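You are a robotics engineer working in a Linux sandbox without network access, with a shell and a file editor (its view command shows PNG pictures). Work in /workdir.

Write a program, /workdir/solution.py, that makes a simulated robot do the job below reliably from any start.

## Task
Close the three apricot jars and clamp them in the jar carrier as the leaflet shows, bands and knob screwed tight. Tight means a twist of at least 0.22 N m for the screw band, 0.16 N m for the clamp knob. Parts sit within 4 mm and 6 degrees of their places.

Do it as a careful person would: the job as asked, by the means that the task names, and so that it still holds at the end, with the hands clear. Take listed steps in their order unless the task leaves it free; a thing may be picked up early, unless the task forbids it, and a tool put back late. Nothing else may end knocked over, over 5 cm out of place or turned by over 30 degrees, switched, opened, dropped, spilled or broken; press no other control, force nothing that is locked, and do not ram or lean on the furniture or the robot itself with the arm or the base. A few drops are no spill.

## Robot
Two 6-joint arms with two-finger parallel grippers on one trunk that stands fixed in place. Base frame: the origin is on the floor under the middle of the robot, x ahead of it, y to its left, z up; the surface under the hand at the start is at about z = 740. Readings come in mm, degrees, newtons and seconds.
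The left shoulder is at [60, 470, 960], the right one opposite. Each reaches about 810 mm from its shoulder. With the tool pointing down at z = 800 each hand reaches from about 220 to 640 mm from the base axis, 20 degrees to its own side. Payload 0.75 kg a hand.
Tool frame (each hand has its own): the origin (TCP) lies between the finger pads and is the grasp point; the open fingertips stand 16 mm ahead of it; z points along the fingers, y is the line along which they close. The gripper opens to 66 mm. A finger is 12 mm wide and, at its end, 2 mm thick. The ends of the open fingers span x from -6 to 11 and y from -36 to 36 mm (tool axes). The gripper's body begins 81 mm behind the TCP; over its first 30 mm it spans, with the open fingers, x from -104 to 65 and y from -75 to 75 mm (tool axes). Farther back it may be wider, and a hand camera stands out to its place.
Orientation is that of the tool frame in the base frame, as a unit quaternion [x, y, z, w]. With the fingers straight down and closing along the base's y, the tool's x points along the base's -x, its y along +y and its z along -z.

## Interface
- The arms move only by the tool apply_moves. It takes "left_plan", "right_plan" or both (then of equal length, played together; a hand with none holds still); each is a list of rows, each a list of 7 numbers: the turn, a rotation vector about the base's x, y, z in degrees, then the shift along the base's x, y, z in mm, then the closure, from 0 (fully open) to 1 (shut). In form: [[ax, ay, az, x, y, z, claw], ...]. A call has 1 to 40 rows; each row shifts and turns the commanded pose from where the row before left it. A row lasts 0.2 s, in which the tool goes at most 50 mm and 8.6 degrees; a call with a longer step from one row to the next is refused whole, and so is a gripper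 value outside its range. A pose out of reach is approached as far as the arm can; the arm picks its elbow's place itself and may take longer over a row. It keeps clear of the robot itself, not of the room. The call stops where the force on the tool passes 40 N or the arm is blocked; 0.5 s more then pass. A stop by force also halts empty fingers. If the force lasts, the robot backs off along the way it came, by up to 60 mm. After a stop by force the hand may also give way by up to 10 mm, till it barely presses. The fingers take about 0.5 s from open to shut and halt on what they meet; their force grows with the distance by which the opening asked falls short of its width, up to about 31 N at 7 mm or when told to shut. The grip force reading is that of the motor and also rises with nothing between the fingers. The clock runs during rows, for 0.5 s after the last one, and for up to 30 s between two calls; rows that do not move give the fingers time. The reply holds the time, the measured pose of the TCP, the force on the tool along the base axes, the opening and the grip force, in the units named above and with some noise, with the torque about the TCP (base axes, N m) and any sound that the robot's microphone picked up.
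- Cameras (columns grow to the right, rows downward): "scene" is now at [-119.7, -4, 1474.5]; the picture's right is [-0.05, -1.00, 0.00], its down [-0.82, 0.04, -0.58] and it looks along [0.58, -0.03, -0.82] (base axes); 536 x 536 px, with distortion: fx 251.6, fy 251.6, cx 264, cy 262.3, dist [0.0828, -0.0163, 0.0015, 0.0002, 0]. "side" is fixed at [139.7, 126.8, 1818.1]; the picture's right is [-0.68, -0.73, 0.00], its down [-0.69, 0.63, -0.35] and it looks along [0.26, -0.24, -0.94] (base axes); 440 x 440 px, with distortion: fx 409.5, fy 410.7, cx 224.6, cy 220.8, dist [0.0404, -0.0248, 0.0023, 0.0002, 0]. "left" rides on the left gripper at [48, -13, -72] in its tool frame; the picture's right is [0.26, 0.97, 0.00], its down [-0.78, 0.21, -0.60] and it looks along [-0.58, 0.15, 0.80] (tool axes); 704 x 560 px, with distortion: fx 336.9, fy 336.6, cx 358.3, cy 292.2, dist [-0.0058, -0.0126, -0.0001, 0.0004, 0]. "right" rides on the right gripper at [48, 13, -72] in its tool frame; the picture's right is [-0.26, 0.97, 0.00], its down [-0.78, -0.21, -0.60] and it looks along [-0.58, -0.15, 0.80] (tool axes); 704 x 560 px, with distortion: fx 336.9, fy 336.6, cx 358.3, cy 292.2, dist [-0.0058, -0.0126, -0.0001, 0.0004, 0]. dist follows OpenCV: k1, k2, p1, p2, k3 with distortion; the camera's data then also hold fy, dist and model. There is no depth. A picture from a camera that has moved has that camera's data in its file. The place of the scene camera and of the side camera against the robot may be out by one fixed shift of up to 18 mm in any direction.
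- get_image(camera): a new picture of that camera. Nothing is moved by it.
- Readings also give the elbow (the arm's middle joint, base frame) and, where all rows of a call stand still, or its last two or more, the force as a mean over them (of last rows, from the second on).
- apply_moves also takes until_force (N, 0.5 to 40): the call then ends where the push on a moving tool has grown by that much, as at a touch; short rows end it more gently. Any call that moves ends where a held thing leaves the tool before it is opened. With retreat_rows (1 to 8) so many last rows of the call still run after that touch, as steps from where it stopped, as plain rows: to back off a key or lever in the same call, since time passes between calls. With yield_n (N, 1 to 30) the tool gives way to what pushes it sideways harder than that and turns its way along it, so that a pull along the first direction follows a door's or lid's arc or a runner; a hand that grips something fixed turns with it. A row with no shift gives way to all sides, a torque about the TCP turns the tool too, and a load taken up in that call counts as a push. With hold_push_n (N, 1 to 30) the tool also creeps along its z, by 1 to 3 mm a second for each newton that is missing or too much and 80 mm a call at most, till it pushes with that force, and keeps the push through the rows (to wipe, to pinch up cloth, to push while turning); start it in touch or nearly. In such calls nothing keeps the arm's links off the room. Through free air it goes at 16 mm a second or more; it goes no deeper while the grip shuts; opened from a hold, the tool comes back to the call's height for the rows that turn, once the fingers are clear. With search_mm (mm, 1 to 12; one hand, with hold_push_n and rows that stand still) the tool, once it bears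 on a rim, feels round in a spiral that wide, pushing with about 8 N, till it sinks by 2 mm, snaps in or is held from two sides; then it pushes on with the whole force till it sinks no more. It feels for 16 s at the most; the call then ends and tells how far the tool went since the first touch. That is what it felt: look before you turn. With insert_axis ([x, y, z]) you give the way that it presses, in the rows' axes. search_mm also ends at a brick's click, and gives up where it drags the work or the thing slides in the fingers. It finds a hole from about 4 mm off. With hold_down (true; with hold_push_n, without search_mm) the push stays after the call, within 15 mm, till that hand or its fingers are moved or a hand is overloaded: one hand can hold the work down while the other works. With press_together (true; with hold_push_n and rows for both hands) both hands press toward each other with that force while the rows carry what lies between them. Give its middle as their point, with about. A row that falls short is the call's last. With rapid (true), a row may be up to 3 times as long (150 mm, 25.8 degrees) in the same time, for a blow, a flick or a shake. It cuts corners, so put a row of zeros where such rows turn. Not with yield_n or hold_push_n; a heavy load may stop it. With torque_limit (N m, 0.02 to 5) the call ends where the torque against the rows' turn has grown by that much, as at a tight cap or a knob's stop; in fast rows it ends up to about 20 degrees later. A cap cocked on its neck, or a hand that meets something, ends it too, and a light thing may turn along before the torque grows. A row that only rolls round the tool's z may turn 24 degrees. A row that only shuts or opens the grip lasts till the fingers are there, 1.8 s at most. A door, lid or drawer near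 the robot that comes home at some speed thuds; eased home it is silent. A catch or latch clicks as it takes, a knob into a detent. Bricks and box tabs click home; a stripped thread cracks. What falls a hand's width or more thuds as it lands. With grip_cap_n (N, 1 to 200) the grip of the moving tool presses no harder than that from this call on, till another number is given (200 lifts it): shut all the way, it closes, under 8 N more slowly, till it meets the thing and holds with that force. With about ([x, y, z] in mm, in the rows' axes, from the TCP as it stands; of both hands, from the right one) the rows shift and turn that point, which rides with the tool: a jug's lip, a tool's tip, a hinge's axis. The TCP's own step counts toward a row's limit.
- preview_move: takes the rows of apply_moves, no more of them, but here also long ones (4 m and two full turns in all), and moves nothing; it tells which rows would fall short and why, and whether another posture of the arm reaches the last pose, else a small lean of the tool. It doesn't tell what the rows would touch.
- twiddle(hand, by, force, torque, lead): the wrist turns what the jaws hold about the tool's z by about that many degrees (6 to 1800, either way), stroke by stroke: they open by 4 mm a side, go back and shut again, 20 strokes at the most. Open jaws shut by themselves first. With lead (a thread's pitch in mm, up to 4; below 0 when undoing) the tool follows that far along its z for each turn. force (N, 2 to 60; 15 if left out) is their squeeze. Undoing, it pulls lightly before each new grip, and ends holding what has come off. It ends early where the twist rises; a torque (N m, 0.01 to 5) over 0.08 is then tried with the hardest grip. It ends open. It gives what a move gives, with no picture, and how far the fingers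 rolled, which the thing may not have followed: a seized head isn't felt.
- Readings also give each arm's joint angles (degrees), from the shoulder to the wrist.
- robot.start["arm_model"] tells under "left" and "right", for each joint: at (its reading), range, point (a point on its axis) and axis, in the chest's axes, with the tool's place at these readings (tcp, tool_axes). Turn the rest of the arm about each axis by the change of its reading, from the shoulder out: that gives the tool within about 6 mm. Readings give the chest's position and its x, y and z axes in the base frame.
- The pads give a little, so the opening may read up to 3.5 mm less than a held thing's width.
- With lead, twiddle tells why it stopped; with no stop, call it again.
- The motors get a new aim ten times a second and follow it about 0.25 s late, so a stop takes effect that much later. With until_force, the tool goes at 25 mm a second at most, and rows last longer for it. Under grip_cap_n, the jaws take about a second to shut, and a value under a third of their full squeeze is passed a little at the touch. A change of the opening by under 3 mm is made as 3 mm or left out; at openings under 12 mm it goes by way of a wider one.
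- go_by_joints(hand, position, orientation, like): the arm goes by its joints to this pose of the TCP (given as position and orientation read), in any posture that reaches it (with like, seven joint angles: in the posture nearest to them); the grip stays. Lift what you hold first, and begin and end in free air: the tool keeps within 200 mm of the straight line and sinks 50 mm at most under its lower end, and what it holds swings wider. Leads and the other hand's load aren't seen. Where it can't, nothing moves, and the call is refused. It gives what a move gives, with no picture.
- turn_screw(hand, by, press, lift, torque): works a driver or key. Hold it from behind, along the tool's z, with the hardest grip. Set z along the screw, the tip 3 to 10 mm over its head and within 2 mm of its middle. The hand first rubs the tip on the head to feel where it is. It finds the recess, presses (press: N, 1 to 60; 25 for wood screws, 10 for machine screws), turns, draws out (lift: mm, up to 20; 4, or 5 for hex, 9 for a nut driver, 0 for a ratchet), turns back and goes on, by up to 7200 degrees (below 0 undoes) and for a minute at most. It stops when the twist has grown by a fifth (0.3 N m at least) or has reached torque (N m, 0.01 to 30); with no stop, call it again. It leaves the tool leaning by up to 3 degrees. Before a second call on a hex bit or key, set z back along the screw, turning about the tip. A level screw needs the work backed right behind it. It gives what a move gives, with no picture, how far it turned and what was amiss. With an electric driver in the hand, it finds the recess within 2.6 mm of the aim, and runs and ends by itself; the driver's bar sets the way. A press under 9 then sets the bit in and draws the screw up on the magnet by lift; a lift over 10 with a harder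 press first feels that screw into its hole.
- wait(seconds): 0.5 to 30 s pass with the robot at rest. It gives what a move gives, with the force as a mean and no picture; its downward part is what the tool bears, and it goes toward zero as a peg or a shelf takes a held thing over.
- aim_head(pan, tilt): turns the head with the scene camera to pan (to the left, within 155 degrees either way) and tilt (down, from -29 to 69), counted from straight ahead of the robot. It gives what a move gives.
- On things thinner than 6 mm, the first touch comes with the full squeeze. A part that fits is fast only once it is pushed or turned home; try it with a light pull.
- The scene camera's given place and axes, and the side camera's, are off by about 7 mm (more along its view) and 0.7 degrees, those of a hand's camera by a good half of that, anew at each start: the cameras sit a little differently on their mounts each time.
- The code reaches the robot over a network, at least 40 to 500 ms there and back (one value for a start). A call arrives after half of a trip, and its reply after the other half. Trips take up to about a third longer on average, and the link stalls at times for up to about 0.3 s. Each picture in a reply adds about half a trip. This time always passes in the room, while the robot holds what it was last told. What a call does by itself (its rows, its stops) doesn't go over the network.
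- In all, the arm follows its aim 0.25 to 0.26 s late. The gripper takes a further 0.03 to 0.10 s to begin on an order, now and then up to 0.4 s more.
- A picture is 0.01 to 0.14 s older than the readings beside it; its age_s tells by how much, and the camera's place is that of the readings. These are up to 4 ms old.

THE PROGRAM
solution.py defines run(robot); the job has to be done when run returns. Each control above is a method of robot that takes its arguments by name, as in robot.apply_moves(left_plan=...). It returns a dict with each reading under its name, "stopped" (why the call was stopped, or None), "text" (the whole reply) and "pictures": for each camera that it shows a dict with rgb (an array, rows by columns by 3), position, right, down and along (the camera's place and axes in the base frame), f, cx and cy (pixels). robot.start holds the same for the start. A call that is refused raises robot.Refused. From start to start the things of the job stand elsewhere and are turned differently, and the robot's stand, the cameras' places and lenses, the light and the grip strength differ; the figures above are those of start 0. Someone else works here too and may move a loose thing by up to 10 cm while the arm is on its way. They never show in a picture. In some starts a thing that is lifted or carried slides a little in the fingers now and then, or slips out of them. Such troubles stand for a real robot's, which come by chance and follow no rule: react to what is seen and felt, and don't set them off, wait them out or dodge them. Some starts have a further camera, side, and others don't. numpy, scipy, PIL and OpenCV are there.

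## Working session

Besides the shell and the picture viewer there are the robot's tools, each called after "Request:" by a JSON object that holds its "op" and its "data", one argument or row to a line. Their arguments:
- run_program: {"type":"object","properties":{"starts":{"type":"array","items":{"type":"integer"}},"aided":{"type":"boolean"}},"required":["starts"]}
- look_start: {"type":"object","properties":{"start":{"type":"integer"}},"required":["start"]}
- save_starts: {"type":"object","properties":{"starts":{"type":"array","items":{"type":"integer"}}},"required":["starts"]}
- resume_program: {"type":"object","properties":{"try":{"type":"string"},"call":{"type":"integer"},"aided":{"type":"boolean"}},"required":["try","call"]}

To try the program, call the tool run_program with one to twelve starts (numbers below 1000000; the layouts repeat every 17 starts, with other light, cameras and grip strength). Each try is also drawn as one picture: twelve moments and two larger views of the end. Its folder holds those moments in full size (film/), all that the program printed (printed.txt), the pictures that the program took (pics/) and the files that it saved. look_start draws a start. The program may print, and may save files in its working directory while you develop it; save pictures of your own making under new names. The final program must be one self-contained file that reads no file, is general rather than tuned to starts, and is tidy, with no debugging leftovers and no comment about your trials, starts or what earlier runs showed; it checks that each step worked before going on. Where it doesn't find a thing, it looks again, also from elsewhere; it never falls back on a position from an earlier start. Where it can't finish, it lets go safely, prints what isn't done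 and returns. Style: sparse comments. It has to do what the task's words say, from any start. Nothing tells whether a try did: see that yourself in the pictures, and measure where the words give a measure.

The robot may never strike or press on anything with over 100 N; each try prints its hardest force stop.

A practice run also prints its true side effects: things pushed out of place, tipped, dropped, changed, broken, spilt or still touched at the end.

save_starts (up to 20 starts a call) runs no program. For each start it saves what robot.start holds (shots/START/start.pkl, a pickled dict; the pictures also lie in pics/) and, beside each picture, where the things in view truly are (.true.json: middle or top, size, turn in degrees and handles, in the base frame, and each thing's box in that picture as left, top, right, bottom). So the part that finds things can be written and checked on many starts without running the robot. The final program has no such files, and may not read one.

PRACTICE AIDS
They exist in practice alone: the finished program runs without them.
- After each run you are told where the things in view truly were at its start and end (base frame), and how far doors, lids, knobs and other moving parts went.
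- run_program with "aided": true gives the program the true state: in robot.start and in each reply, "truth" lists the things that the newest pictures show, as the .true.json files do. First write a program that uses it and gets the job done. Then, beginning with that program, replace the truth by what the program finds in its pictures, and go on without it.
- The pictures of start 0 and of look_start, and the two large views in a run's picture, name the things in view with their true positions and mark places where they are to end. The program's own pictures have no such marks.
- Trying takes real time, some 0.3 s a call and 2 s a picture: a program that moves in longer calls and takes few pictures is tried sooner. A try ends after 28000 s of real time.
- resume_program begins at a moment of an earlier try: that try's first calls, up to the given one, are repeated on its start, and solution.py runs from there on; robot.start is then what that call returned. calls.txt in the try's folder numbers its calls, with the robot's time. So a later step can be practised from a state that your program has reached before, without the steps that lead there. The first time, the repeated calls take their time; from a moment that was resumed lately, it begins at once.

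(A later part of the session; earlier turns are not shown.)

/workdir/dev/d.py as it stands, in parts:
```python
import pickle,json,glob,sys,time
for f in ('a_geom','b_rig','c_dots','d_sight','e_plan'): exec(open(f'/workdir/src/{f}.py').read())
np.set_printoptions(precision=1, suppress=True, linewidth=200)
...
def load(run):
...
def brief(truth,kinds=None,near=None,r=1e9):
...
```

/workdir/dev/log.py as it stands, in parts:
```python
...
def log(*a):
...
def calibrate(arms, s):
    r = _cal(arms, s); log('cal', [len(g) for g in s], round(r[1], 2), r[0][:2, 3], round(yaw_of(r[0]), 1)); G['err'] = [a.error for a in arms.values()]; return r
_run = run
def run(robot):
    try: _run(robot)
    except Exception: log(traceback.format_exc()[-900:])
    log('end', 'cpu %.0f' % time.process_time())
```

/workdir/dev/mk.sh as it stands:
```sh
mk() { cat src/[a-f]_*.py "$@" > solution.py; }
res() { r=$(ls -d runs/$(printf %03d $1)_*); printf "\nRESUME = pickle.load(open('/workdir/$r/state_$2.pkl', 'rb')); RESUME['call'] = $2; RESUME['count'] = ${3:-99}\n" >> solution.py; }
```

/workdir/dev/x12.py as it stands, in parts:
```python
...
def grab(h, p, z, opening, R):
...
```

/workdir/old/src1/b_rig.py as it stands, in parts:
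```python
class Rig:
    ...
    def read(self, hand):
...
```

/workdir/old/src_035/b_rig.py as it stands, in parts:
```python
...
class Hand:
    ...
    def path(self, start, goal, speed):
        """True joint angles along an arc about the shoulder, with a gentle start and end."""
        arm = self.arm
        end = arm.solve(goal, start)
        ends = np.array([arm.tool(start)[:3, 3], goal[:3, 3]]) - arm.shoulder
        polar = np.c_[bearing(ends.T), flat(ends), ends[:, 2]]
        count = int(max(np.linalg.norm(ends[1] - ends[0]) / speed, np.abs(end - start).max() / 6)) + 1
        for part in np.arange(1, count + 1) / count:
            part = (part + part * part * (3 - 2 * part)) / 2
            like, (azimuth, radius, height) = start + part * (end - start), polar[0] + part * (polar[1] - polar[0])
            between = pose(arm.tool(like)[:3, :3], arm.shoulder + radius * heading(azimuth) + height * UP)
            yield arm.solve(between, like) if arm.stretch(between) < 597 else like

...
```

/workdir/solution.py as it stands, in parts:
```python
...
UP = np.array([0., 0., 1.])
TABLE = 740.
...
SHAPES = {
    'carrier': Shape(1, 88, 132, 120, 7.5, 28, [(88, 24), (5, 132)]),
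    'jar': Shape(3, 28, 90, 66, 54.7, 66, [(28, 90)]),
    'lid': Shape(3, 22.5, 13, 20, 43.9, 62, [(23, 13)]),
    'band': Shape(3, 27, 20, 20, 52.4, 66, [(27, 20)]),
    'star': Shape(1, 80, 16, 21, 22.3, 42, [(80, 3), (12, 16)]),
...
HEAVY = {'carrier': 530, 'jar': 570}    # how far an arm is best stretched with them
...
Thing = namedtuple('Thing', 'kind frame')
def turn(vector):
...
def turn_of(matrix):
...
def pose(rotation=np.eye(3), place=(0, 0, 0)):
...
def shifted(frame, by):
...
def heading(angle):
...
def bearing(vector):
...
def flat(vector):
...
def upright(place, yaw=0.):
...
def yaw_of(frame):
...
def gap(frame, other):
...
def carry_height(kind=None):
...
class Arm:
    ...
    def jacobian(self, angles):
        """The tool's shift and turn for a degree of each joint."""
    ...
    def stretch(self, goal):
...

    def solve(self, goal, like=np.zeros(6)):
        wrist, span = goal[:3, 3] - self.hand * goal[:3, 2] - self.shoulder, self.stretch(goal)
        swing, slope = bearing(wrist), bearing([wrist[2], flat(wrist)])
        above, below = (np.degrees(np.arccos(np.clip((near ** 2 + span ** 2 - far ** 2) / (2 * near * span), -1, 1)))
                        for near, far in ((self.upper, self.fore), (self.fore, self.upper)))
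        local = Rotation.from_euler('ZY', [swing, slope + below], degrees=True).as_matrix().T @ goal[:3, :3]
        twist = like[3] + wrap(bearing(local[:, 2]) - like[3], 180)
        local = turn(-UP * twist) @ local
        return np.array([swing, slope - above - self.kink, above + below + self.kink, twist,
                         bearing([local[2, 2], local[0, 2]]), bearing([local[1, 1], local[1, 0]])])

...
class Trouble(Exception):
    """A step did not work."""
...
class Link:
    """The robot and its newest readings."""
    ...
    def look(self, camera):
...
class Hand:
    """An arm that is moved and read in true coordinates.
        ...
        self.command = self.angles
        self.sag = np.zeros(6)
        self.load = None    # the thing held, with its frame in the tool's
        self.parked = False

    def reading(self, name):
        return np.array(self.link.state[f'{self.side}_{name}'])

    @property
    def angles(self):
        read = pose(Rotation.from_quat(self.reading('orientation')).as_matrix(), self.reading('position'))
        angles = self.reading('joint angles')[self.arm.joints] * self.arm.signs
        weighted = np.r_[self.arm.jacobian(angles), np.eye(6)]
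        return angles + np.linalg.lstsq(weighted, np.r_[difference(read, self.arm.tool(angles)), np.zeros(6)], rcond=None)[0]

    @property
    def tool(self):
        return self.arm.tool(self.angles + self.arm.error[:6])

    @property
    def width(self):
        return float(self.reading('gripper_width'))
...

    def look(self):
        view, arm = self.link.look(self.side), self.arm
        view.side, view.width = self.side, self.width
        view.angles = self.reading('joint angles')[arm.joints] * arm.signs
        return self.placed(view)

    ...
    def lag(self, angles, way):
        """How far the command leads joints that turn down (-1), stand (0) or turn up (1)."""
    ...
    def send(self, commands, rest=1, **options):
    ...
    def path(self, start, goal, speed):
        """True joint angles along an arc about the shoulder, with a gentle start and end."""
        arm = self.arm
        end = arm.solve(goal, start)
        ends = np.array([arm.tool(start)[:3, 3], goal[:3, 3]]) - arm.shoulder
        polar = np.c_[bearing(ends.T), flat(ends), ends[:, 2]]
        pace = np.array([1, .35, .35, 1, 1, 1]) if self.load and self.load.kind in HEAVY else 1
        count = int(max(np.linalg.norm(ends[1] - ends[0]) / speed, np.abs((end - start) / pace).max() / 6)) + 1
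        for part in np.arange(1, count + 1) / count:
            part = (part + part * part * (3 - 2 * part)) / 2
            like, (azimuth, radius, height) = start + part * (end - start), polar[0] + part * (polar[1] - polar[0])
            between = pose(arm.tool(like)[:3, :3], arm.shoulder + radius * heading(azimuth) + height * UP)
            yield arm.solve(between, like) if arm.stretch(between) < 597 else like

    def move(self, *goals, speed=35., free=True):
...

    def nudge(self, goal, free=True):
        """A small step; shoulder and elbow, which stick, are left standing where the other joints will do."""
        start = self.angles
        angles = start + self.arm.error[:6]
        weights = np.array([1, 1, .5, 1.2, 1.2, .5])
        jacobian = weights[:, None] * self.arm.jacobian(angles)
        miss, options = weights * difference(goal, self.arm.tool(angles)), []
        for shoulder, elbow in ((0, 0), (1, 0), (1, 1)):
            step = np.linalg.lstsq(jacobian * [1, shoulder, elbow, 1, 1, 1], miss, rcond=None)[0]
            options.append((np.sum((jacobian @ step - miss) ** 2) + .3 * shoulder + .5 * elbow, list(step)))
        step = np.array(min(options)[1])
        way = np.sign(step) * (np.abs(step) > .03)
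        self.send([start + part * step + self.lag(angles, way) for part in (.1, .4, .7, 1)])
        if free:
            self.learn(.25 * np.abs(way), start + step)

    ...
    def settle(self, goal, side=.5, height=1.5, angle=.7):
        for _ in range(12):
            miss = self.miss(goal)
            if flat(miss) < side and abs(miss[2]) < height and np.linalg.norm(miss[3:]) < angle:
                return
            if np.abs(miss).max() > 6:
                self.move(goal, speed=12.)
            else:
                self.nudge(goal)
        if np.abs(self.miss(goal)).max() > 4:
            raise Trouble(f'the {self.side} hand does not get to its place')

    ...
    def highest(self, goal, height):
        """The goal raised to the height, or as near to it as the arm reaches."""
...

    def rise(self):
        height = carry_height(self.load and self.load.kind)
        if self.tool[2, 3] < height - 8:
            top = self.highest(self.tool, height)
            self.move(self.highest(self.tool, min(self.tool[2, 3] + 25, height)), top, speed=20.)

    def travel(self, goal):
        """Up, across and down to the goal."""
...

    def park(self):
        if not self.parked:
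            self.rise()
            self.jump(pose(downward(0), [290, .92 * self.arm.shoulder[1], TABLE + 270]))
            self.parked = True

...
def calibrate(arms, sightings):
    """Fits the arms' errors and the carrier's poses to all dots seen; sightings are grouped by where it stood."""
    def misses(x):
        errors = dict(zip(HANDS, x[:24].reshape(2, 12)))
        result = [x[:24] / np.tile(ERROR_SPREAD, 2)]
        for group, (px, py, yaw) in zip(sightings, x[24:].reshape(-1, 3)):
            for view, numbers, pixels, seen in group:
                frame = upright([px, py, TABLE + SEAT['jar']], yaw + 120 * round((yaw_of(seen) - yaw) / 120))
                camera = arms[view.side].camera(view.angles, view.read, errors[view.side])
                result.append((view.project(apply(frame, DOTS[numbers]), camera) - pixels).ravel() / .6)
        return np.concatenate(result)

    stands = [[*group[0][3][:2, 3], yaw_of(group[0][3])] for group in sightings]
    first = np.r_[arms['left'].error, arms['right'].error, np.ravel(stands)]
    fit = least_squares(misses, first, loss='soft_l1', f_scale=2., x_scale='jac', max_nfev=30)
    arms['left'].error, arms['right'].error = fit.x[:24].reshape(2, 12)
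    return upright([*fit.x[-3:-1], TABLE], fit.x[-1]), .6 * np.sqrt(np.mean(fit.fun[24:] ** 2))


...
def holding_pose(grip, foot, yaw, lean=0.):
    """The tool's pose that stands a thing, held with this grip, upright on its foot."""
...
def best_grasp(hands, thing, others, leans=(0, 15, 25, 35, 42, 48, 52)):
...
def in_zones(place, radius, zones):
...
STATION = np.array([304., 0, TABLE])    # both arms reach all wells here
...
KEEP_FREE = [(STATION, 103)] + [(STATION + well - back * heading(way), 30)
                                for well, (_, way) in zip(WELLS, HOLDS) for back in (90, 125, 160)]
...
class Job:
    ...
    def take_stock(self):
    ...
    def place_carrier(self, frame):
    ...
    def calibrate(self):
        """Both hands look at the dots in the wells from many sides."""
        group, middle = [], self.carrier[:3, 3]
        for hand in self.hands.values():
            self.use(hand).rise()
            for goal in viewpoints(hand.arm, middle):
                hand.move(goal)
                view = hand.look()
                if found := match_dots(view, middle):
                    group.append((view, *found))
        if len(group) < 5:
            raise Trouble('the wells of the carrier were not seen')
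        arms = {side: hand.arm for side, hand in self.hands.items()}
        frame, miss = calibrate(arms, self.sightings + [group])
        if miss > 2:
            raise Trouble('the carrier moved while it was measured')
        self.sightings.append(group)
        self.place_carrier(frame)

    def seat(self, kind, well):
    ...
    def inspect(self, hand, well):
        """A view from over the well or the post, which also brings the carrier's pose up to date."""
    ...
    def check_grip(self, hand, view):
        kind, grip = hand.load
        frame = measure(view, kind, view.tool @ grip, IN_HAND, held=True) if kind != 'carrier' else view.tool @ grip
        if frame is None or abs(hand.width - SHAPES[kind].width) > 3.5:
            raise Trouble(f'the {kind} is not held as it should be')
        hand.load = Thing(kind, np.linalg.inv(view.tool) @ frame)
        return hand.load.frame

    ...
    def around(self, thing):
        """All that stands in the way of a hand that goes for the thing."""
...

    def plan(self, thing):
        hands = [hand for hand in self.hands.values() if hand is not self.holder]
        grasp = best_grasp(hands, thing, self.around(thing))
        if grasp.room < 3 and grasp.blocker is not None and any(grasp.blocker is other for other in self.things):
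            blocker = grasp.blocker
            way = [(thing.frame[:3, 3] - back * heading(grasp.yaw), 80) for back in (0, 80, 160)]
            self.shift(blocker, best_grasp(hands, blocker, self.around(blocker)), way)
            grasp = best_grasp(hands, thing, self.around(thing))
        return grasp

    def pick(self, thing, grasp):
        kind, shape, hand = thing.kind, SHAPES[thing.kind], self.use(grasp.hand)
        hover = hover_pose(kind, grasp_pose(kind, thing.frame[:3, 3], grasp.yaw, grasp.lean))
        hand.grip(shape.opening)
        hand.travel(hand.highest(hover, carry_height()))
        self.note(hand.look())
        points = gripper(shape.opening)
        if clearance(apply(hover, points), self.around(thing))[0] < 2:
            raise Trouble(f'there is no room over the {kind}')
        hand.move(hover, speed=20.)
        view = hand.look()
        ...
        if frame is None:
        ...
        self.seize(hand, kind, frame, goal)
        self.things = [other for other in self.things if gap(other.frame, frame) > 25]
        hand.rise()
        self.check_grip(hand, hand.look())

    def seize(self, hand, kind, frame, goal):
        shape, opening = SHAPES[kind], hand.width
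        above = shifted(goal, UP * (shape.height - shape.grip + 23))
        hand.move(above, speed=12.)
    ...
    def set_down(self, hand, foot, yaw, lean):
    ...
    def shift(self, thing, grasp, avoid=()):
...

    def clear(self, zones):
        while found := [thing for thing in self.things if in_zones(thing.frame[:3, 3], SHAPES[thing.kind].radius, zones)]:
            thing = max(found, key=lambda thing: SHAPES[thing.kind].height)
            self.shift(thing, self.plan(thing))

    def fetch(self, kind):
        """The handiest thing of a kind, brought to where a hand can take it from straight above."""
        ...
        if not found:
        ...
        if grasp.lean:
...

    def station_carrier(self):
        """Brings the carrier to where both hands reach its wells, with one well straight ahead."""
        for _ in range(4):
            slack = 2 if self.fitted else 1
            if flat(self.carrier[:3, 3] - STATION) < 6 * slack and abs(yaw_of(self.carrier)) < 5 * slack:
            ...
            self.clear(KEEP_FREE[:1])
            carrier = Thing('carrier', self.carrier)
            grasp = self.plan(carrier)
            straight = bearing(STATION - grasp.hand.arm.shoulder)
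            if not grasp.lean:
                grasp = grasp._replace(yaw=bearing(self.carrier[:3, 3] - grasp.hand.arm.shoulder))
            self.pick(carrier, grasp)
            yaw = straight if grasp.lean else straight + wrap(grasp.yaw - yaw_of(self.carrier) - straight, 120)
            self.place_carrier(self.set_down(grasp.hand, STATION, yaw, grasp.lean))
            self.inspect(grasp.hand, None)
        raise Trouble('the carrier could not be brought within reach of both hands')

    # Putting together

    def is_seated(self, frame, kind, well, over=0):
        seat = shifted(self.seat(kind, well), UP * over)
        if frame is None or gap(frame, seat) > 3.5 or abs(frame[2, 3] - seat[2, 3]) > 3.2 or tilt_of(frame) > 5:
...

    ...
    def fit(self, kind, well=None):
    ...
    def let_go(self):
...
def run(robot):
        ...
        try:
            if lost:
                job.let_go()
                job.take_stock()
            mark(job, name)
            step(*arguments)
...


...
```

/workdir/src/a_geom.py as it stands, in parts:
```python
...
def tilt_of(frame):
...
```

```bash
cd /workdir; cat > dev/ed.py <<'E'
def sub(f,a,b,n=1):
    f='/workdir/src/'+{'A':'a_geom','B':'b_rig','C':'c_dots','D':'d_sight','E':'e_plan','F':'f_job'}[f]+'.py' if len(f)==1 else f
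    s=open(f).read(); assert s.count(a)>=1,(f,a); open(f,'w').write(s.replace(a,b) if n==0 else s.replace(a,b,n))
def between(f,a,b,new):
    f='/workdir/src/'+{'A':'a_geom','B':'b_rig','C':'c_dots','D':'d_sight','E':'e_plan','F':'f_job'}[f]+'.py' if len(f)==1 else f
    s=open(f).read(); i=s.index(a); j=s.index(b,i) if b else len(s); open(f,'w').write(s[:i]+new+s[j:])
E
python - <<'E'
exec(open('/workdir/dev/ed.py').read())
sub('B',"pace = np.array([1, .35, .35, 1, 1, 1]) if self.load and self.load.kind in HEAVY else 1\n        count = int(max(np.linalg.norm(ends[1] - ends[0]) / speed, np.abs((end - start) / pace).max() / 6)) + 1",
"count = int(max(np.linalg.norm(ends[1] - ends[0]) / speed, np.abs(end - start).max() / 6)) + 1")
sub('B',"""    def nudge(self""",'''    def heave(self, goal):
        """Shoulder and elbow first lift, then lower: turning against each other, their friction reads as a large force."""
        arm, offsets = self.arm, self.arm.error[:6]
        start = self.angles + offsets
        end = arm.solve(goal, start)
        top = np.where([0, 1, 1, 0, 0, 0], np.minimum(start, end), start)
        axes = self.tool[:3, :3]
        for first, last, way, spin in ((start, top, -1, np.zeros(3)), (top, end, 1, turn_of(goal[:3, :3] @ axes.T))):
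            count = int(max(np.abs(last - first)[:3].max() / 1.5, np.linalg.norm(spin) / 3)) + 2
            commands = []
            for part in (1 - np.cos(np.pi * np.arange(1, count + 1) / count)) / 2:
                angles = first + part * (last - first)
                tool, kept = arm.tool(angles), turn(part * spin) @ axes
                angles = arm.solve(pose(kept, tool[:3, 3] + arm.hand * (kept[:, 2] - tool[:3, 2])), angles)
                commands.append(angles - offsets + self.lag(angles, np.array([0, way, way, 0, 0, 0])))
            self.send(commands)
            log('heave', way, round(arm.stretch(self.tool)), self.reading('contact_force'), self.tool[:3, 3])

    def nudge(self''')
between('B',"    def rise(self)","    def park(self)",'''    def carry(self, *goals, speed):
        if self.load and self.load.kind == 'carrier':
            self.heave(goals[0])
            goals = goals[1:]
        if goals:
            self.move(*goals, speed=speed)

    def rise(self):
        height = carry_height(self.load and self.load.kind)
        if self.tool[2, 3] < height - 15:
            top = self.highest(self.tool, height)
            if self.load and self.load.kind == 'carrier':
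                self.heave(top)
            else:
                self.move(self.highest(self.tool, min(self.tool[2, 3] + 25, height)), top, speed=20.)

    def travel(self, goal):
        """Up, across and down to the goal."""
        self.rise()
        top = self.highest(goal, carry_height(self.load and self.load.kind))
        if self.load and self.load.kind == 'carrier':
            self.heave(top)
            self.move(goal, speed=12.)
        else:
            self.move(top, goal, speed=25. if self.load else 35.)

''')
between('B',"    def carry(self","    def rise(self)","")
sub('B',"""            top = self.highest(self.tool, height)
            if self.load and self.load.kind == 'carrier':
                self.heave(top)
""","""            top = self.highest(self.tool, height)
            if self.load and self.load.kind == 'carrier':
                self.heave(self.arm.drawn_in(top, self.arm.stretch(self.tool)))
""")
sub('A',"    def solve(self, goal",'''    def drawn_in(self, goal, stretch):
        """The goal moved level toward the shoulder until the arm is stretched no further than that."""
        wrist = goal[:3, 3] - self.hand * goal[:3, 2] - self.shoulder
        return shifted(goal, heading(bearing(wrist)) * min(np.sqrt(stretch ** 2 - wrist[2] ** 2) - flat(wrist), 0))

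    def solve(self, goal''')
sub('F',"    def pick(self, thing, grasp):\n","    def grab(self, thing, grasp):\n")
sub('F',"""        self.things = [other for other in self.things if gap(other.frame, frame) > 25]
        hand.rise()
        self.check_grip(hand, hand.look())
""","""        self.things = [other for other in self.things if gap(other.frame, frame) > 25]

    def pick(self, thing, grasp):
        self.grab(thing, grasp)
        grasp.hand.rise()
        self.check_grip(grasp.hand, grasp.hand.look())
""")
sub('F',"""        kind, grip = hand.load
        hand.travel(holding_pose(grip, foot + 22 * UP, yaw, lean))
        grip = self.check_grip(hand, hand.look())
""","""        hand.travel(holding_pose(hand.load.frame, foot + 22 * UP, yaw, lean))
        return self.stand(hand, foot, yaw, lean)

    def stand(self, hand, foot, yaw, lean):
        kind, grip = hand.load.kind, self.check_grip(hand, hand.look())
""")
between('F',"            carrier = Thing('carrier', self.carrier)\n","        raise Trouble('the carrier could not","""            carrier = Thing('carrier', self.carrier)
            if flat(self.carrier[:3, 3] - STATION) > 20:
                grasp = self.plan(carrier)
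                self.pick(carrier, grasp)
                frame = self.set_down(grasp.hand, STATION, bearing(STATION - grasp.hand.arm.shoulder), grasp.lean)
            else:
                grasp = best_grasp(self.hands.values(), carrier, self.around(carrier), [0])
                straight = bearing(STATION - grasp.hand.arm.shoulder)
                self.grab(carrier, grasp._replace(yaw=straight))
                yaw = straight - yaw_of(self.carrier)
                grasp.hand.heave(holding_pose(grasp.hand.load.frame, STATION + 25 * UP, yaw))
                frame = self.stand(grasp.hand, STATION, yaw, 0)
            self.place_carrier(frame)
            self.inspect(grasp.hand, None)
""")
sub('F',"""        for _ in range(4):
            slack""","""        for _ in range(5):
            slack""")
sub('dev/log.py',"log(traceback.format_exc()[-900:])","log('CAP' if 'time cap' in traceback.format_exc() else traceback.format_exc()[-900:])")
E
. dev/mk.sh; mk dev/log.py dev/stub.py; echo "STEPS = 1; CAP = 330" >> solution.py; python -c "import solution"
```

```text
(no output)
```

Request:
{"op": "run_program", "data": {
  "starts": [8,6],
  "aided": true
}}

```text
start 8: the program ran to its end; ended at 139 s after 96 calls; force stops 7, the hardest at 40 N; side effects: jc base is still touched; picture: runs/037_start8/film.png
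truly, at the start (base frame, mm): jar carrier middle [593.0, 33.0, 806.0], turned -142.0 degrees; apricot jar middle [314.0, 398.0, 785.0], turned -154.0 degrees; sealing lid middle [428.0, -4.0, 746.0], turned 1.0 degrees; apricot jar middle [489.0, 201.0, 785.0], turned -90.0 degrees; sealing lid middle [414.0, 86.0, 746.0], turned 103.0 degrees; apricot jar middle [422.0, 407.0, 785.0], turned 135.0 degrees; sealing lid middle [400.0, -127.0, 746.0], turned 38.0 degrees; clamp star middle [641.0, 268.0, 748.0], turned -180.0 degrees; screw band middle [611.0, -371.0, 750.0], turned 139.0 degrees; screw band middle [503.0, -281.0, 750.0], turned 162.0 degrees; screw band middle [587.0, -274.0, 750.0], turned -175.0 degrees; clamp knob middle [415.0, -269.0, 754.0], turned -139.0 degrees
truly, at the end (base frame, mm): jar carrier middle [549.0, 70.0, 806.0], turned -140.0 degrees; apricot jar middle [314.0, 398.0, 785.0], turned -154.0 degrees; sealing lid middle [297.0, -270.0, 747.0], turned -11.0 degrees; apricot jar middle [489.0, 201.0, 785.0], turned -90.0 degrees; sealing lid middle [414.0, 86.0, 746.0], turned 103.0 degrees; apricot jar middle [422.0, 407.0, 785.0], turned 135.0 degrees; sealing lid middle [400.0, -127.0, 746.0], turned 38.0 degrees; clamp star middle [641.0, 268.0, 748.0], turned -180.0 degrees; screw band middle [611.0, -371.0, 750.0], turned 139.0 degrees; screw band middle [503.0, -281.0, 750.0], turned 162.0 degrees; screw band middle [587.0, -274.0, 750.0], turned -175.0 degrees; clamp knob middle [415.0, -269.0, 754.0], turned -139.0 degrees; leaflet middle [873.0, 192.0, 873.0], turned -80.0 degrees
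setting up the carrier: the left arm was stopped in row 6 (left hand): the force on the tool passed its limit at 40 N (the readings are from after the stop)
setting up the carrier: the left arm was stopped in row 6 (left hand): the force on the tool passed its limit at 40 N (the readings are from after the stop)
setting up the carrier: the left arm was stopped in row 6 (left hand): the force on the tool passed its limit at 40 N (the readings are from after the stop)
setting up the carrier: the left arm was stopped in row 6 (left hand): the force on the tool passed its limit at 40 N (the readings are from after the stop)
letting go: the left arm was stopped in row 6 (left hand): the force on the tool passed its limit at 40 N (the readings are from after the stop)
letting go: the left arm was stopped in row 6 (left hand): the force on the tool passed its limit at 40 N (the readings are from after the stop)
letting go: the left arm was stopped in row 6 (left hand): the force on the tool passed its limit at 40 N (the readings are from after the stop)
Not done: setting up the carrier

start 6: the program ran to its end; ended at 284 s after 221 calls; force stops 2, the hardest at 42 N; side effects: none; picture: runs/037_start6/film.png
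truly, at the start (base frame, mm): jar carrier middle [561.0, 22.0, 806.0], turned 5.0 degrees; apricot jar middle [366.0, -20.0, 785.0], turned 44.0 degrees; sealing lid middle [458.0, -175.0, 746.0], turned -53.0 degrees; apricot jar middle [322.0, 296.0, 785.0], turned -109.0 degrees; sealing lid middle [601.0, -405.0, 746.0], turned 178.0 degrees; apricot jar middle [323.0, 117.0, 785.0], turned 144.0 degrees; sealing lid middle [500.0, -384.0, 746.0], turned -14.0 degrees; clamp star middle [563.0, 255.0, 748.0], turned 174.0 degrees; screw band middle [455.0, -299.0, 750.0], turned 158.0 degrees; screw band middle [574.0, -334.0, 750.0], turned -1.0 degrees; screw band middle [697.0, -123.0, 750.0], turned -162.0 degrees; clamp knob middle [548.0, -189.0, 754.0], turned 81.0 degrees
truly, at the end (base frame, mm): jar carrier middle [598.0, -48.0, 806.0], turned 7.0 degrees; apricot jar middle [374.0, -18.0, 767.0], turned 57.0 degrees; sealing lid middle [458.0, -175.0, 746.0], turned -53.0 degrees; apricot jar middle [322.0, 296.0, 785.0], turned -109.0 degrees; sealing lid middle [601.0, -405.0, 746.0], turned 178.0 degrees; apricot jar middle [323.0, 117.0, 785.0], turned 144.0 degrees; sealing lid middle [500.0, -384.0, 746.0], turned -14.0 degrees; clamp star middle [563.0, 255.0, 748.0], turned 174.0 degrees; screw band middle [455.0, -299.0, 750.0], turned 158.0 degrees; screw band middle [574.0, -334.0, 750.0], turned -1.0 degrees; screw band middle [697.0, -123.0, 750.0], turned -162.0 degrees; clamp knob middle [548.0, -189.0, 754.0], turned 81.0 degrees
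setting up the carrier: the right hand does not get to its place
setting up the carrier: the right hand does not get to its place
setting up the carrier: the right arm was stopped in row 4 (right hand): the force on the tool passed its limit at 40 N (the readings are from after the stop)
setting up the carrier: the right arm was stopped in row 4 (right hand): the force on the tool passed its limit at 42 N (the readings are from after the stop)
Not done: setting up the carrier
```

```bash
cd /workdir; tail -n 24 runs/037_*/out.txt | cut -c1-160
```

```text
==> runs/037_start6/out.txt <==
160 #42 TROUBLE setting up the carrier: the right hand does not get to its place
195 #54 setting up the carrier call 154
208 #56 force 31 seize/_logged/settle/move 
209 #56 force 37 seize/_logged/settle/move 
210 #56 force 36 seize/_logged/settle/move 
212 #56 force 35 seize/_logged/settle/move 
213 #56 force 37 seize/_logged/settle/move 
214 #56 force 36 seize/_logged/settle/move 
216 #56 force 36 seize/_logged/settle/move 
218 #56 force 39 seize/_logged/settle/move 
219 #56 force 35 seize/_logged/settle/move 
220 #56 force 11 seize/_logged/settle/move stopped in row 4 (right hand): the force on the tool passed its limit at 40 N (the reading
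220 #56 TROUBLE setting up the carrier: the right arm was stopped in row 4 (right hand): the force on the tool passed its limit at 40 N (the readings are from a
255 #68 setting up the carrier call 201
267 #70 force 32 seize/_logged/settle/move 
269 #70 force 35 seize/_logged/settle/move 
270 #70 force 37 seize/_logged/settle/move 
272 #70 force 40 seize/_logged/settle/move 
273 #70 force 35 seize/_logged/settle/move 
274 #70 force 37 seize/_logged/settle/move 
276 #70 force 36 seize/_logged/settle/move 
277 #70 force 11 seize/_logged/settle/move stopped in row 4 (right hand): the force on the tool passed its limit at 42 N (the reading
277 #70 TROUBLE setting up the carrier: the right arm was stopped in row 4 (right hand): the force on the tool passed its limit at 42 N (the readings are from a
284 #70 end cpu 5

==> runs/037_start8/out.txt <==
0 #0 setting up the carrier call 0
74 #26 cal [14] 0.19 [593.3  30.9] -172.0
128 #33 force 3 station_carrier/pick/rise/heave stopped in row 6 (left hand): the force on the tool passed its limit at 40 N (the readings
128 #33 TROUBLE setting up the carrier: the left arm was stopped in row 6 (left hand): the force on the tool passed its limit at 40 N (the readings are from aft
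130 #33 force 4 set_down/travel/rise/heave stopped in row 6 (left hand): the force on the tool passed its limit at 40 N (the readings
130 #33 TROUBLE setting up the carrier: the left arm was stopped in row 6 (left hand): the force on the tool passed its limit at 40 N (the readings are from aft
132 #33 force 2 set_down/travel/rise/heave stopped in row 6 (left hand): the force on the tool passed its limit at 40 N (the readings
132 #33 TROUBLE setting up the carrier: the left arm was stopped in row 6 (left hand): the force on the tool passed its limit at 40 N (the readings are from aft
134 #33 force 2 set_down/travel/rise/heave stopped in row 6 (left hand): the force on the tool passed its limit at 40 N (the readings
134 #33 TROUBLE setting up the carrier: the left arm was stopped in row 6 (left hand): the force on the tool passed its limit at 40 N (the readings are from aft
135 #33 force 2 set_down/travel/rise/heave stopped in row 6 (left hand): the force on the tool passed its limit at 40 N (the readings
137 #33 force 3 set_down/travel/rise/heave stopped in row 6 (left hand): the force on the tool passed its limit at 40 N (the readings
139 #33 force 4 set_down/travel/rise/heave stopped in row 6 (left hand): the force on the tool passed its limit at 40 N (the readings
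139 #33 end cpu 3
```

```bash
cd /workdir; head -n 22 runs/037_start6/out.txt | cut -c1-160; cat > dev/t10.py <<'E'
exec(open('/workdir/dev/d.py').read())
R=load(f'/workdir/runs/037_start6/shots.pkl')
ims=[];L=[]
for what,v,args in R:
    if 27<=v.n<=31:
        print(v.n,what,v.tag,v.side,v.tool[:3,3],round(bearing(-v.tool[:3,0]),1),round(180-tilt_of(v.tool)),round(v.width,1),brief(v.truth,('jar','carrier')))
E
python dev/t10.py
```

```text
0 #0 setting up the carrier call 0
70 #26 cal [13] 1.55 [609.  -64.4] -145.0
82 #28 force 30 pick/grab/seize/move 
97 #28 TROUBLE setting up the carrier: the right hand does not get to its place
132 #40 setting up the carrier call 104
146 #42 force 30 seize/_logged/settle/move 
148 #42 force 32 seize/_logged/settle/move 
149 #42 force 34 seize/_logged/settle/move 
150 #42 force 36 seize/_logged/settle/move 
151 #42 force 39 seize/_logged/settle/move 
153 #42 force 38 seize/_logged/settle/move 
154 #42 force 35 seize/_logged/settle/move 
155 #42 force 36 seize/_logged/settle/move 
157 #42 force 35 seize/_logged/settle/move 
158 #42 force 37 seize/_logged/settle/move 
159 #42 force 34 seize/_logged/settle/move 
160 #42 force 37 seize/_logged/settle/move 
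160 #42 TROUBLE setting up the carrier: the right hand does not get to its place
195 #54 setting up the carrier call 154
208 #56 force 31 seize/_logged/settle/move 
209 #56 force 37 seize/_logged/settle/move 
210 #56 force 36 seize/_logged/settle/move 
27 spot shift/pick/grab right [364.5 -19.8 931.3] 56.0 0 66.0 carrier 598,-48 y7 t0 z740; jar 366,-20 y44 t0 z740; jar 322,296 y-109 t0 z740; jar 323,117 y144 t0 z740
28 measure shift/pick/grab right [365.8 -20.3 867.5] 55.7 0 66.0 carrier 598,-48 y7 t0 z740; jar 366,-20 y44 t0 z740; jar 322,296 y-109 t0 z740; jar 323,117 y144 t0 z740
29 spot take_stock/survey left [ 248.6  521.  1041.7] 14.8 0 66.0 carrier 598,-48 y7 t0 z740; jar 372,-20 y55 t91 z731; jar 322,296 y-109 t0 z740; jar 323,117 y144 t0 z740
30 spot take_stock/survey left [ 450.6  519.4 1028.3] 10.1 0 66.0 carrier 598,-48 y7 t0 z740; jar 372,-20 y55 t91 z731; jar 322,296 y-109 t0 z740; jar 323,117 y144 t0 z740
31 spot take_stock/survey left [ 579.4  460.6 1018.9] -0.3 15 66.0 carrier 598,-48 y7 t0 z740; jar 372,-20 y55 t91 z731; jar 322,296 y-109 t0 z740; jar 323,117 y144 t0 z740
```

```bash
cd /workdir; sed -n '84,92p' runs/037_start8/calls.txt; cat > dev/x14.py <<'E'
np.set_printoptions(precision=1, suppress=True, linewidth=200)
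def log(*a): pass
def run(robot):
    L=Link(robot); h=Hand(L,'left'); h.claw=1.; a=h.arm
    h.command=h.angles+h.lag(h.angles,0)
    def show(t):
        J=a.jacobian(h.angles); w=np.r_[h.reading('contact_force'),h.reading('moment')]
        tau=-(np.degrees(J[:3]).T@w[:3]/1000+J[3:].T@w[3:])
        print(t,h.tool[:3,3],round(a.stretch(h.tool)),'F',w[:3],round(np.linalg.norm(w[:3])),'tau',tau[:5],'d',(h.command-h.angles)[:5],'q',h.angles[1:5:1])
    show('start')
    for k in range(9):
        try: h.send([h.command+np.array([0,-.25,0,0,0,0]),h.command+np.array([0,-.5,0,0,0,0])],rest=2)
        except Stopped as e: print(e)
        show('s%d'%k)
    for k in range(5):
        try: h.send([h.command+np.array([0,-.5,0,0,.5,0]),h.command+np.array([0,-1,0,0,1,0])],rest=2)
        except Stopped as e: print(e)
        show('S%d'%k)
E
cat src/[ab]_*.py dev/x14.py > solution.py
```

```text
84 119.6 s apply_moves
85 119.6 s get_image
86 121.7 s apply_moves
87 123.2 s apply_moves
88 125.2 s apply_moves
89 126.8 s apply_moves
90 128.5 s apply_moves
91 130.2 s apply_moves
92 131.9 s apply_moves
```

Request:
{"op": "resume_program", "data": {
  "try": "037_start8",
  "call": 89,
  "aided": true
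}}

```text
start 8: the program crashed; ended at 127 s after 0 calls; force stops 0; side effects: jc base is still touched; picture: runs/038_start8/film.png
truly, at the start (base frame, mm): jar carrier middle [593.0, 33.0, 806.0], turned -142.0 degrees; apricot jar middle [314.0, 398.0, 785.0], turned -154.0 degrees; sealing lid middle [428.0, -4.0, 746.0], turned 1.0 degrees; apricot jar middle [489.0, 201.0, 785.0], turned -90.0 degrees; sealing lid middle [414.0, 86.0, 746.0], turned 103.0 degrees; apricot jar middle [422.0, 407.0, 785.0], turned 135.0 degrees; sealing lid middle [400.0, -127.0, 746.0], turned 38.0 degrees; clamp star middle [641.0, 268.0, 748.0], turned -180.0 degrees; screw band middle [611.0, -371.0, 750.0], turned 139.0 degrees; screw band middle [503.0, -281.0, 750.0], turned 162.0 degrees; screw band middle [587.0, -274.0, 750.0], turned -175.0 degrees; clamp knob middle [415.0, -269.0, 754.0], turned -139.0 degrees
truly, at the end (base frame, mm): jar carrier middle [593.0, 33.0, 806.0], turned -142.0 degrees; apricot jar middle [314.0, 398.0, 785.0], turned -154.0 degrees; sealing lid middle [297.0, -270.0, 747.0], turned -11.0 degrees; apricot jar middle [489.0, 201.0, 785.0], turned -90.0 degrees; sealing lid middle [414.0, 86.0, 746.0], turned 103.0 degrees; apricot jar middle [422.0, 407.0, 785.0], turned 135.0 degrees; sealing lid middle [400.0, -127.0, 746.0], turned 38.0 degrees; clamp star middle [641.0, 268.0, 748.0], turned -180.0 degrees; screw band middle [611.0, -371.0, 750.0], turned 139.0 degrees; screw band middle [503.0, -281.0, 750.0], turned 162.0 degrees; screw band middle [587.0, -274.0, 750.0], turned -175.0 degrees; clamp knob middle [415.0, -269.0, 754.0], turned -139.0 degrees; leaflet middle [873.0, 192.0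, 873.0], turned -80.0 degrees
Traceback (most recent call last):
  File "solution.py", line 459, in run
    L=Link(robot); h=Hand(L,'left'); h.claw=1.; a=h.arm
                     ~~~~^^^^^^^^^^
  File "solution.py", line 232, in __init__
    self.arm = Arm(link.state, side)
               ~~~^^^^^^^^^^^^^^^^^^
  File "solution.py", line 116, in __init__
    self.mount = np.linalg.inv(read) @ camera_pose(start['pictures'][side])
                                                   ~~~~~~~~~~~~~~~~~^^^^^^
KeyError: 'left'
```

```bash
cd /workdir; sed -i "s|    L=Link(robot); h=Hand(L,'left'); h.claw=1.; a=h.arm|    import pickle; L=Link(robot); L.state=pickle.load(open('/workdir/runs/037_start8/state_0.pkl','rb'))['start']; h=Hand(L,'left'); L.state=robot.start; h.claw=1.; a=h.arm|" dev/x14.py; cat src/[ab]_*.py dev/x14.py > solution.py
```

```text
(no output)
```

Request:
{"op": "resume_program", "data": {
  "try": "037_start8",
  "call": 89,
  "aided": true
}}

```text
start 8: the program ran to its end; ended at 146 s after 14 calls; force stops 1, the hardest at 40 N; side effects: jc base is still touched; picture: runs/039_start8/film.png
truly, at the start (base frame, mm): jar carrier middle [593.0, 33.0, 806.0], turned -142.0 degrees; apricot jar middle [314.0, 398.0, 785.0], turned -154.0 degrees; sealing lid middle [428.0, -4.0, 746.0], turned 1.0 degrees; apricot jar middle [489.0, 201.0, 785.0], turned -90.0 degrees; sealing lid middle [414.0, 86.0, 746.0], turned 103.0 degrees; apricot jar middle [422.0, 407.0, 785.0], turned 135.0 degrees; sealing lid middle [400.0, -127.0, 746.0], turned 38.0 degrees; clamp star middle [641.0, 268.0, 748.0], turned -180.0 degrees; screw band middle [611.0, -371.0, 750.0], turned 139.0 degrees; screw band middle [503.0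, -281.0, 750.0], turned 162.0 degrees; screw band middle [587.0, -274.0, 750.0], turned -175.0 degrees; clamp knob middle [415.0, -269.0, 754.0], turned -139.0 degrees
truly, at the end (base frame, mm): jar carrier middle [585.0, 43.0, 806.0], turned -141.0 degrees; apricot jar middle [314.0, 398.0, 785.0], turned -154.0 degrees; sealing lid middle [297.0, -270.0, 747.0], turned -11.0 degrees; apricot jar middle [489.0, 201.0, 785.0], turned -90.0 degrees; sealing lid middle [414.0, 86.0, 746.0], turned 103.0 degrees; apricot jar middle [422.0, 407.0, 785.0], turned 135.0 degrees; sealing lid middle [400.0, -127.0, 746.0], turned 38.0 degrees; clamp star middle [641.0, 268.0, 748.0], turned -180.0 degrees; screw band middle [611.0, -371.0, 750.0], turned 139.0 degrees; screw band middle [503.0, -281.0, 750.0], turned 162.0 degrees; screw band middle [587.0, -274.0, 750.0], turned -175.0 degrees; clamp knob middle [415.0, -269.0, 754.0], turned -139.0 degrees; leaflet middle [873.0, 192.0, 873.0], turned -80.0 degrees
start [589.2  39.4 858.7] 526 F [-1.3  1.5  4. ] 4 tau [-0.3  2.4  1.1  0.1  0.3] d [ 0.  -1.3 -0.5  0.   0. ] q [46.9 70.8 -1.5 10.7]
s0 [589.2  39.4 858.7] 526 F [ 4.4 -5.4  1.9] 7 tau [ 1.   1.6  2.2 -0.   0.8] d [-0.  -1.8 -0.5  0.6  0. ] q [46.9 70.8 -2.1 10.7]
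s1 [589.2  39.5 858.7] 526 F [ 2.2 -2.1 -2.1] 4 tau [ 0.2 -0.7  0.4 -0.   0.5] d [-0.1 -2.3 -0.4  0.8 -0.1] q [46.9 70.7 -2.3 10.8]
s2 [589.   39.7 858.7] 526 F [ 5.1 -4.3 -6. ] 9 tau [ 0.  -3.  -0.4  0.1  0.3] d [ 0.1 -2.8 -0.4 -1.6 -0.3] q [46.8 70.7  0.1 11. ]
s3 [588.8  39.8 858.7] 526 F [11.3 -9.3 -7.6] 16 tau [ 0.1 -3.4  0.9 -0.   0.9] d [ 0.1 -3.2 -0.4 -1.1 -0.4] q [46.8 70.7 -0.4 11.1]
s4 [588.3  39.9 858.7] 526 F [ 15.9 -14.1  -8.3] 23 tau [ 0.7 -3.8  1.8 -0.1  1.1] d [-0.  -3.6 -0.6  1.  -0.4] q [46.7 70.9 -2.5 11.1]
s5 [587.3  40.9 858.8] 525 F [ 15.7 -12.9 -11.7] 23 tau [ 0.1 -6.1  0.2 -0.1  0.5] d [-0.1 -3.9 -0.9  0.9 -0.5] q [46.5 71.2 -2.4 11.2]
s6 [587.7  42.  858.4] 524 F [ 20.9 -16.5 -14.3] 30 tau [-0.3 -7.3  0.8  0.1  0.8] d [-0.  -4.3 -1.2 -1.4 -0. ] q [46.4 71.5 -0.1 10.7]
s7 [586.9  42.4 858.4] 524 F [ 13.6 -11.5 -16.6] 24 tau [ 0.3 -9.1 -1.9 -0.1 -0. ] d [-0.  -4.7 -1.3 -1.2 -0.5] q [46.3 71.6 -0.3 11.2]
s8 [587.5  43.1 859. ] 524 F [ 19.4 -14.1 -19.2] 31 tau [ -0.9 -10.6  -1.7   0.    0.1] d [-0.1 -5.2 -1.3 -0.7 -0.5] q [46.2 71.6 -0.8 11.2]
the left arm was stopped in row 4 (left hand): the force on the tool passed its limit at 40 N (the readings are from after the stop)
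S0 [587.   43.8 858.5] 524 F [-2.9  2.3 -1.6] 4 tau [ 0.1 -1.  -1.2 -0.1 -0.3] d [ 0.  -1.3 -0.5  0.   0. ] q [46.2 71.5 -0.6 11.7]
S1 [586.5  44.3 858.5] 524 F [ 9.9 -8.3 -5.3] 14 tau [ 0.2 -2.2  1.3  0.   0.9] d [-0.  -2.2 -0.3 -0.   0.3] q [46.1 71.4 -0.6 12.4]
S2 [585.2  45.6 858.8] 524 F [ 13.8 -13.   -8.8] 21 tau [ 1.  -3.6  1.8  0.   1.5] d [-0.  -3.  -0.4 -0.2  0.5] q [45.8 71.5 -0.4 13.2]
S3 [582.5  47.7 859.1] 523 F [ 17.8 -13.  -13.6] 26 tau [-0.7 -6.6  0.6 -0.   1.2] d [-0.  -3.5 -0.7 -0.2  0.2] q [45.4 71.8 -0.4 14.5]
S4 [581.5  48.8 859.1] 523 F [ 19.4 -17.6 -15.7] 31 tau [ 1.  -7.6  0.9  0.   1.5] d [-0.  -4.3 -0.7 -0.2  0.4] q [45.2 71.7 -0.4 15.3]
```

```bash
cd /workdir; python - <<'E'
exec(open('/workdir/dev/ed.py').read())
between('B',"    def heave(self","    def nudge(self","")
between('A',"    def drawn_in(self","    def solve(self","")
between('B',"    def rise(self)","    def park(self)",'''    def rise(self):
        height = carry_height(self.load and self.load.kind)
        if self.tool[2, 3] < height - 15:
            top = self.highest(self.tool, height)
            self.move(self.highest(self.tool, min(self.tool[2, 3] + 25, height)), top, speed=self.speed * .7)

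    def travel(self, goal):
        """Up, across and down to the goal."""
        self.rise()
        self.move(self.highest(goal, carry_height(self.load and self.load.kind)), goal, speed=self.speed)

''')
sub('B',"""    def look(self):
        view, arm""","""    @property
    def speed(self):
        return 35. if not self.load else 15. if self.load.kind == 'carrier' else 25.

    def look(self):
        view, arm""")
between('B',"        for _ in range(12):\n            miss","        if np.abs(self.miss(goal)).max() > 4","""        for count in range(12):
            miss = self.miss(goal)
            if flat(miss) < side and abs(miss[2]) < height and np.linalg.norm(miss[3:]) < angle:
                return
            if np.abs(miss).max() < 6:
                self.nudge(goal)
            elif count < 4:
                self.move(goal, speed=12.)
""")
between('F',"    def clear(self, zones)","    def fetch(","""    def clear(self, zones):
        while found := [thing for thing in self.things if in_zones(thing.frame[:3, 3], SHAPES[thing.kind].radius, zones)]:
            thing = max(found, key=lambda thing: SHAPES[thing.kind].height)
            self.shift(thing, self.plan(thing), zones)

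""")
between('F',"    def station_carrier(","    # Putting together",'''    def carry_carrier(self):
        """Far out, the carrier is too heavy for the arm, which first draws it in over the table."""
        place, carrier = self.carrier[:3, 3], Thing('carrier', self.carrier)
        hand = min(self.hands.values(), key=lambda hand: flat(place - hand.arm.shoulder))
        slide = heading(bearing(hand.arm.shoulder - place)) * max(flat(place - hand.arm.shoulder) - 590, 0)
        self.clear([KEEP_FREE[0], (place + slide / 2, 98), (place + slide, 98)])
        grasp = self.plan(carrier, [hand])
        self.grab(carrier, grasp)
        hand.move(shifted(hand.tool, slide + 5 * UP), speed=8.)
        self.place_carrier(self.set_down(hand, STATION, bearing(STATION - hand.arm.shoulder), grasp.lean))
        return hand

    def turn_carrier(self):
        self.clear(KEEP_FREE[:1])
        carrier = Thing('carrier', self.carrier)
        grasp = best_grasp(self.hands.values(), carrier, self.around(carrier), [0])
        hand, straight = grasp.hand, bearing(STATION - grasp.hand.arm.shoulder)
        self.grab(carrier, grasp._replace(yaw=straight))
        yaw = straight - yaw_of(self.carrier)
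        hand.move(shifted(hand.tool, 35 * UP), holding_pose(hand.load.frame, STATION + 30 * UP, yaw), speed=8.)
        self.place_carrier(self.stand(hand, STATION, yaw, 0))
        return hand

    def station_carrier(self):
        """Brings the carrier to where both hands reach its wells, with one well straight ahead."""
        for _ in range(5):
            slack, off = 2 if self.fitted else 1, flat(self.carrier[:3, 3] - STATION)
            if off < 6 * slack and abs(yaw_of(self.carrier)) < 5 * slack:
                return
            self.inspect(self.carry_carrier() if off > 20 else self.turn_carrier(), None)
        raise Trouble('the carrier could not be brought within reach of both hands')

''')
sub('F',"""    def plan(self, thing):
        hands = [hand for hand in self.hands.values() if hand is not self.holder]
        grasp = best_grasp(hands, thing, self.around(thing))
""","""    def plan(self, thing, hands=None):
        hands = hands or self.hands.values()
        grasp = best_grasp(hands, thing, self.around(thing))
""")
sub('F',"self.shift(blocker, best_grasp(hands, blocker, self.around(blocker)), way)","self.shift(blocker, best_grasp(self.hands.values(), blocker, self.around(blocker)), way)")
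between('C',"    arms['left'].error, arms['right'].error = fit.x",None,"""    if np.quantile(np.abs(fit.fun[24:]), .98) > 3:
        raise Trouble('the carrier moved while it was measured')
    log('q98', np.quantile(np.abs(fit.fun[24:]), .98).round(2))
    arms['left'].error, arms['right'].error = fit.x[:24].reshape(2, 12)
    return upright([*fit.x[-3:-1], TABLE], fit.x[-1])
""")
sub('F',"""        frame, miss = calibrate(arms, self.sightings + [group])
        if miss > 2:
            raise Trouble('the carrier moved while it was measured')
        self.sightings.append(group)
        self.place_carrier(frame)
""","""        self.place_carrier(calibrate(arms, self.sightings + [group]))
        self.sightings.append(group)
""")
sub('dev/log.py',"round(r[1], 2), r[0][:2, 3], round(yaw_of(r[0]), 1))","r[:2, 3], round(yaw_of(r), 1))")
sub('F',"""            if lost:
                job.let_go()
                job.take_stock()
""","""            if lost:
                job.let_go()
                job.take_stock()
""")
E
. dev/mk.sh; mk dev/log.py dev/stub.py; echo "STEPS = 1; CAP = 450" >> solution.py; python -c "import solution"
```

```text
(no output)
```

Request:
{"op": "run_program", "data": {
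  "starts": [8,6],
  "aided": true
}}

```text
start 8: the program ran to its end; ended at 323 s after 217 calls; force stops 0; side effects: none; picture: runs/040_start8/film.png
truly, at the start (base frame, mm): jar carrier middle [593.0, 33.0, 806.0], turned -142.0 degrees; apricot jar middle [314.0, 398.0, 785.0], turned -154.0 degrees; sealing lid middle [428.0, -4.0, 746.0], turned 1.0 degrees; apricot jar middle [489.0, 201.0, 785.0], turned -90.0 degrees; sealing lid middle [414.0, 86.0, 746.0], turned 103.0 degrees; apricot jar middle [422.0, 407.0, 785.0], turned 135.0 degrees; sealing lid middle [400.0, -127.0, 746.0], turned 38.0 degrees; clamp star middle [641.0, 268.0, 748.0], turned -180.0 degrees; screw band middle [611.0, -371.0, 750.0], turned 139.0 degrees; screw band middle [503.0, -281.0, 750.0], turned 162.0 degrees; screw band middle [587.0, -274.0, 750.0], turned -175.0 degrees; clamp knob middle [415.0, -269.0, 754.0], turned -139.0 degrees
truly, at the end (base frame, mm): jar carrier middle [303.0, -1.0, 806.0], turned 149.0 degrees; apricot jar middle [314.0, 398.0, 785.0], turned -154.0 degrees; sealing lid middle [298.0, -268.0, 747.0], turned -11.0 degrees; apricot jar middle [460.0, 247.0, 785.0], turned -88.0 degrees; sealing lid middle [341.0, 272.0, 747.0], turned 115.0 degrees; apricot jar middle [422.0, 407.0, 785.0], turned 135.0 degrees; sealing lid middle [400.0, -127.0, 746.0], turned 38.0 degrees; clamp star middle [641.0, 268.0, 748.0], turned -180.0 degrees; screw band middle [611.0, -371.0, 750.0], turned 139.0 degrees; screw band middle [503.0, -281.0, 750.0], turned 162.0 degrees; screw band middle [587.0, -274.0, 750.0], turned -175.0 degrees; clamp knob middle [415.0, -269.0, 754.0], turned -139.0 degrees
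The jars are closed and clamped.

start 6: the program ran to its end; ended at 287 s after 197 calls; force stops 0; side effects: none; picture: runs/040_start6/film.png
truly, at the start (base frame, mm): jar carrier middle [561.0, 22.0, 806.0], turned 5.0 degrees; apricot jar middle [366.0, -20.0, 785.0], turned 44.0 degrees; sealing lid middle [458.0, -175.0, 746.0], turned -53.0 degrees; apricot jar middle [322.0, 296.0, 785.0], turned -109.0 degrees; sealing lid middle [601.0, -405.0, 746.0], turned 178.0 degrees; apricot jar middle [323.0, 117.0, 785.0], turned 144.0 degrees; sealing lid middle [500.0, -384.0, 746.0], turned -14.0 degrees; clamp star middle [563.0, 255.0, 748.0], turned 174.0 degrees; screw band middle [455.0, -299.0, 750.0], turned 158.0 degrees; screw band middle [574.0, -334.0, 750.0], turned -1.0 degrees; screw band middle [697.0, -123.0, 750.0], turned -162.0 degrees; clamp knob middle [548.0, -189.0, 754.0], turned 81.0 degrees
truly, at the end (base frame, mm): jar carrier middle [301.0, 2.0, 806.0], turned 30.0 degrees; apricot jar middle [317.0, -297.0, 785.0], turned 22.0 degrees; sealing lid middle [458.0, -175.0, 746.0], turned -53.0 degrees; apricot jar middle [322.0, 296.0, 785.0], turned -109.0 degrees; sealing lid middle [601.0, -405.0, 746.0], turned 178.0 degrees; apricot jar middle [413.0, 398.0, 785.0], turned -175.0 degrees; sealing lid middle [500.0, -384.0, 746.0], turned -14.0 degrees; clamp star middle [563.0, 255.0, 748.0], turned 174.0 degrees; screw band middle [455.0, -299.0, 750.0], turned 158.0 degrees; screw band middle [574.0, -334.0, 750.0], turned -1.0 degrees; screw band middle [697.0, -123.0, 750.0], turned -162.0 degrees; clamp knob middle [548.0, -189.0, 754.0], turned 81.0 degrees
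The jars are closed and clamped.
```

```bash
cd /workdir; tail -n 24 runs/040_*/out.txt | cut -c1-160
```

```text
==> runs/040_start6/out.txt <==
0 #0 setting up the carrier call 0
70 #26 q98 0.87
70 #26 cal [13] [563.9  18.3] -145.4
281 #58 q98 1.3
281 #58 cal [13, 14] [304.8   0.3] -120.5
287 #58 end cpu 7

==> runs/040_start8/out.txt <==
0 #0 setting up the carrier call 0
74 #26 q98 0.79
74 #26 cal [14] [592.8  31.9] -171.9
317 #63 q98 1.12
317 #63 cal [14, 14] [304.  -1.] -121.4
323 #63 end cpu 6
```

```bash
cd /workdir; . dev/mk.sh; mk dev/log.py dev/stub.py; echo "CAP = 2500" >> solution.py; python -c "import solution"
```

```text
(no output)
```

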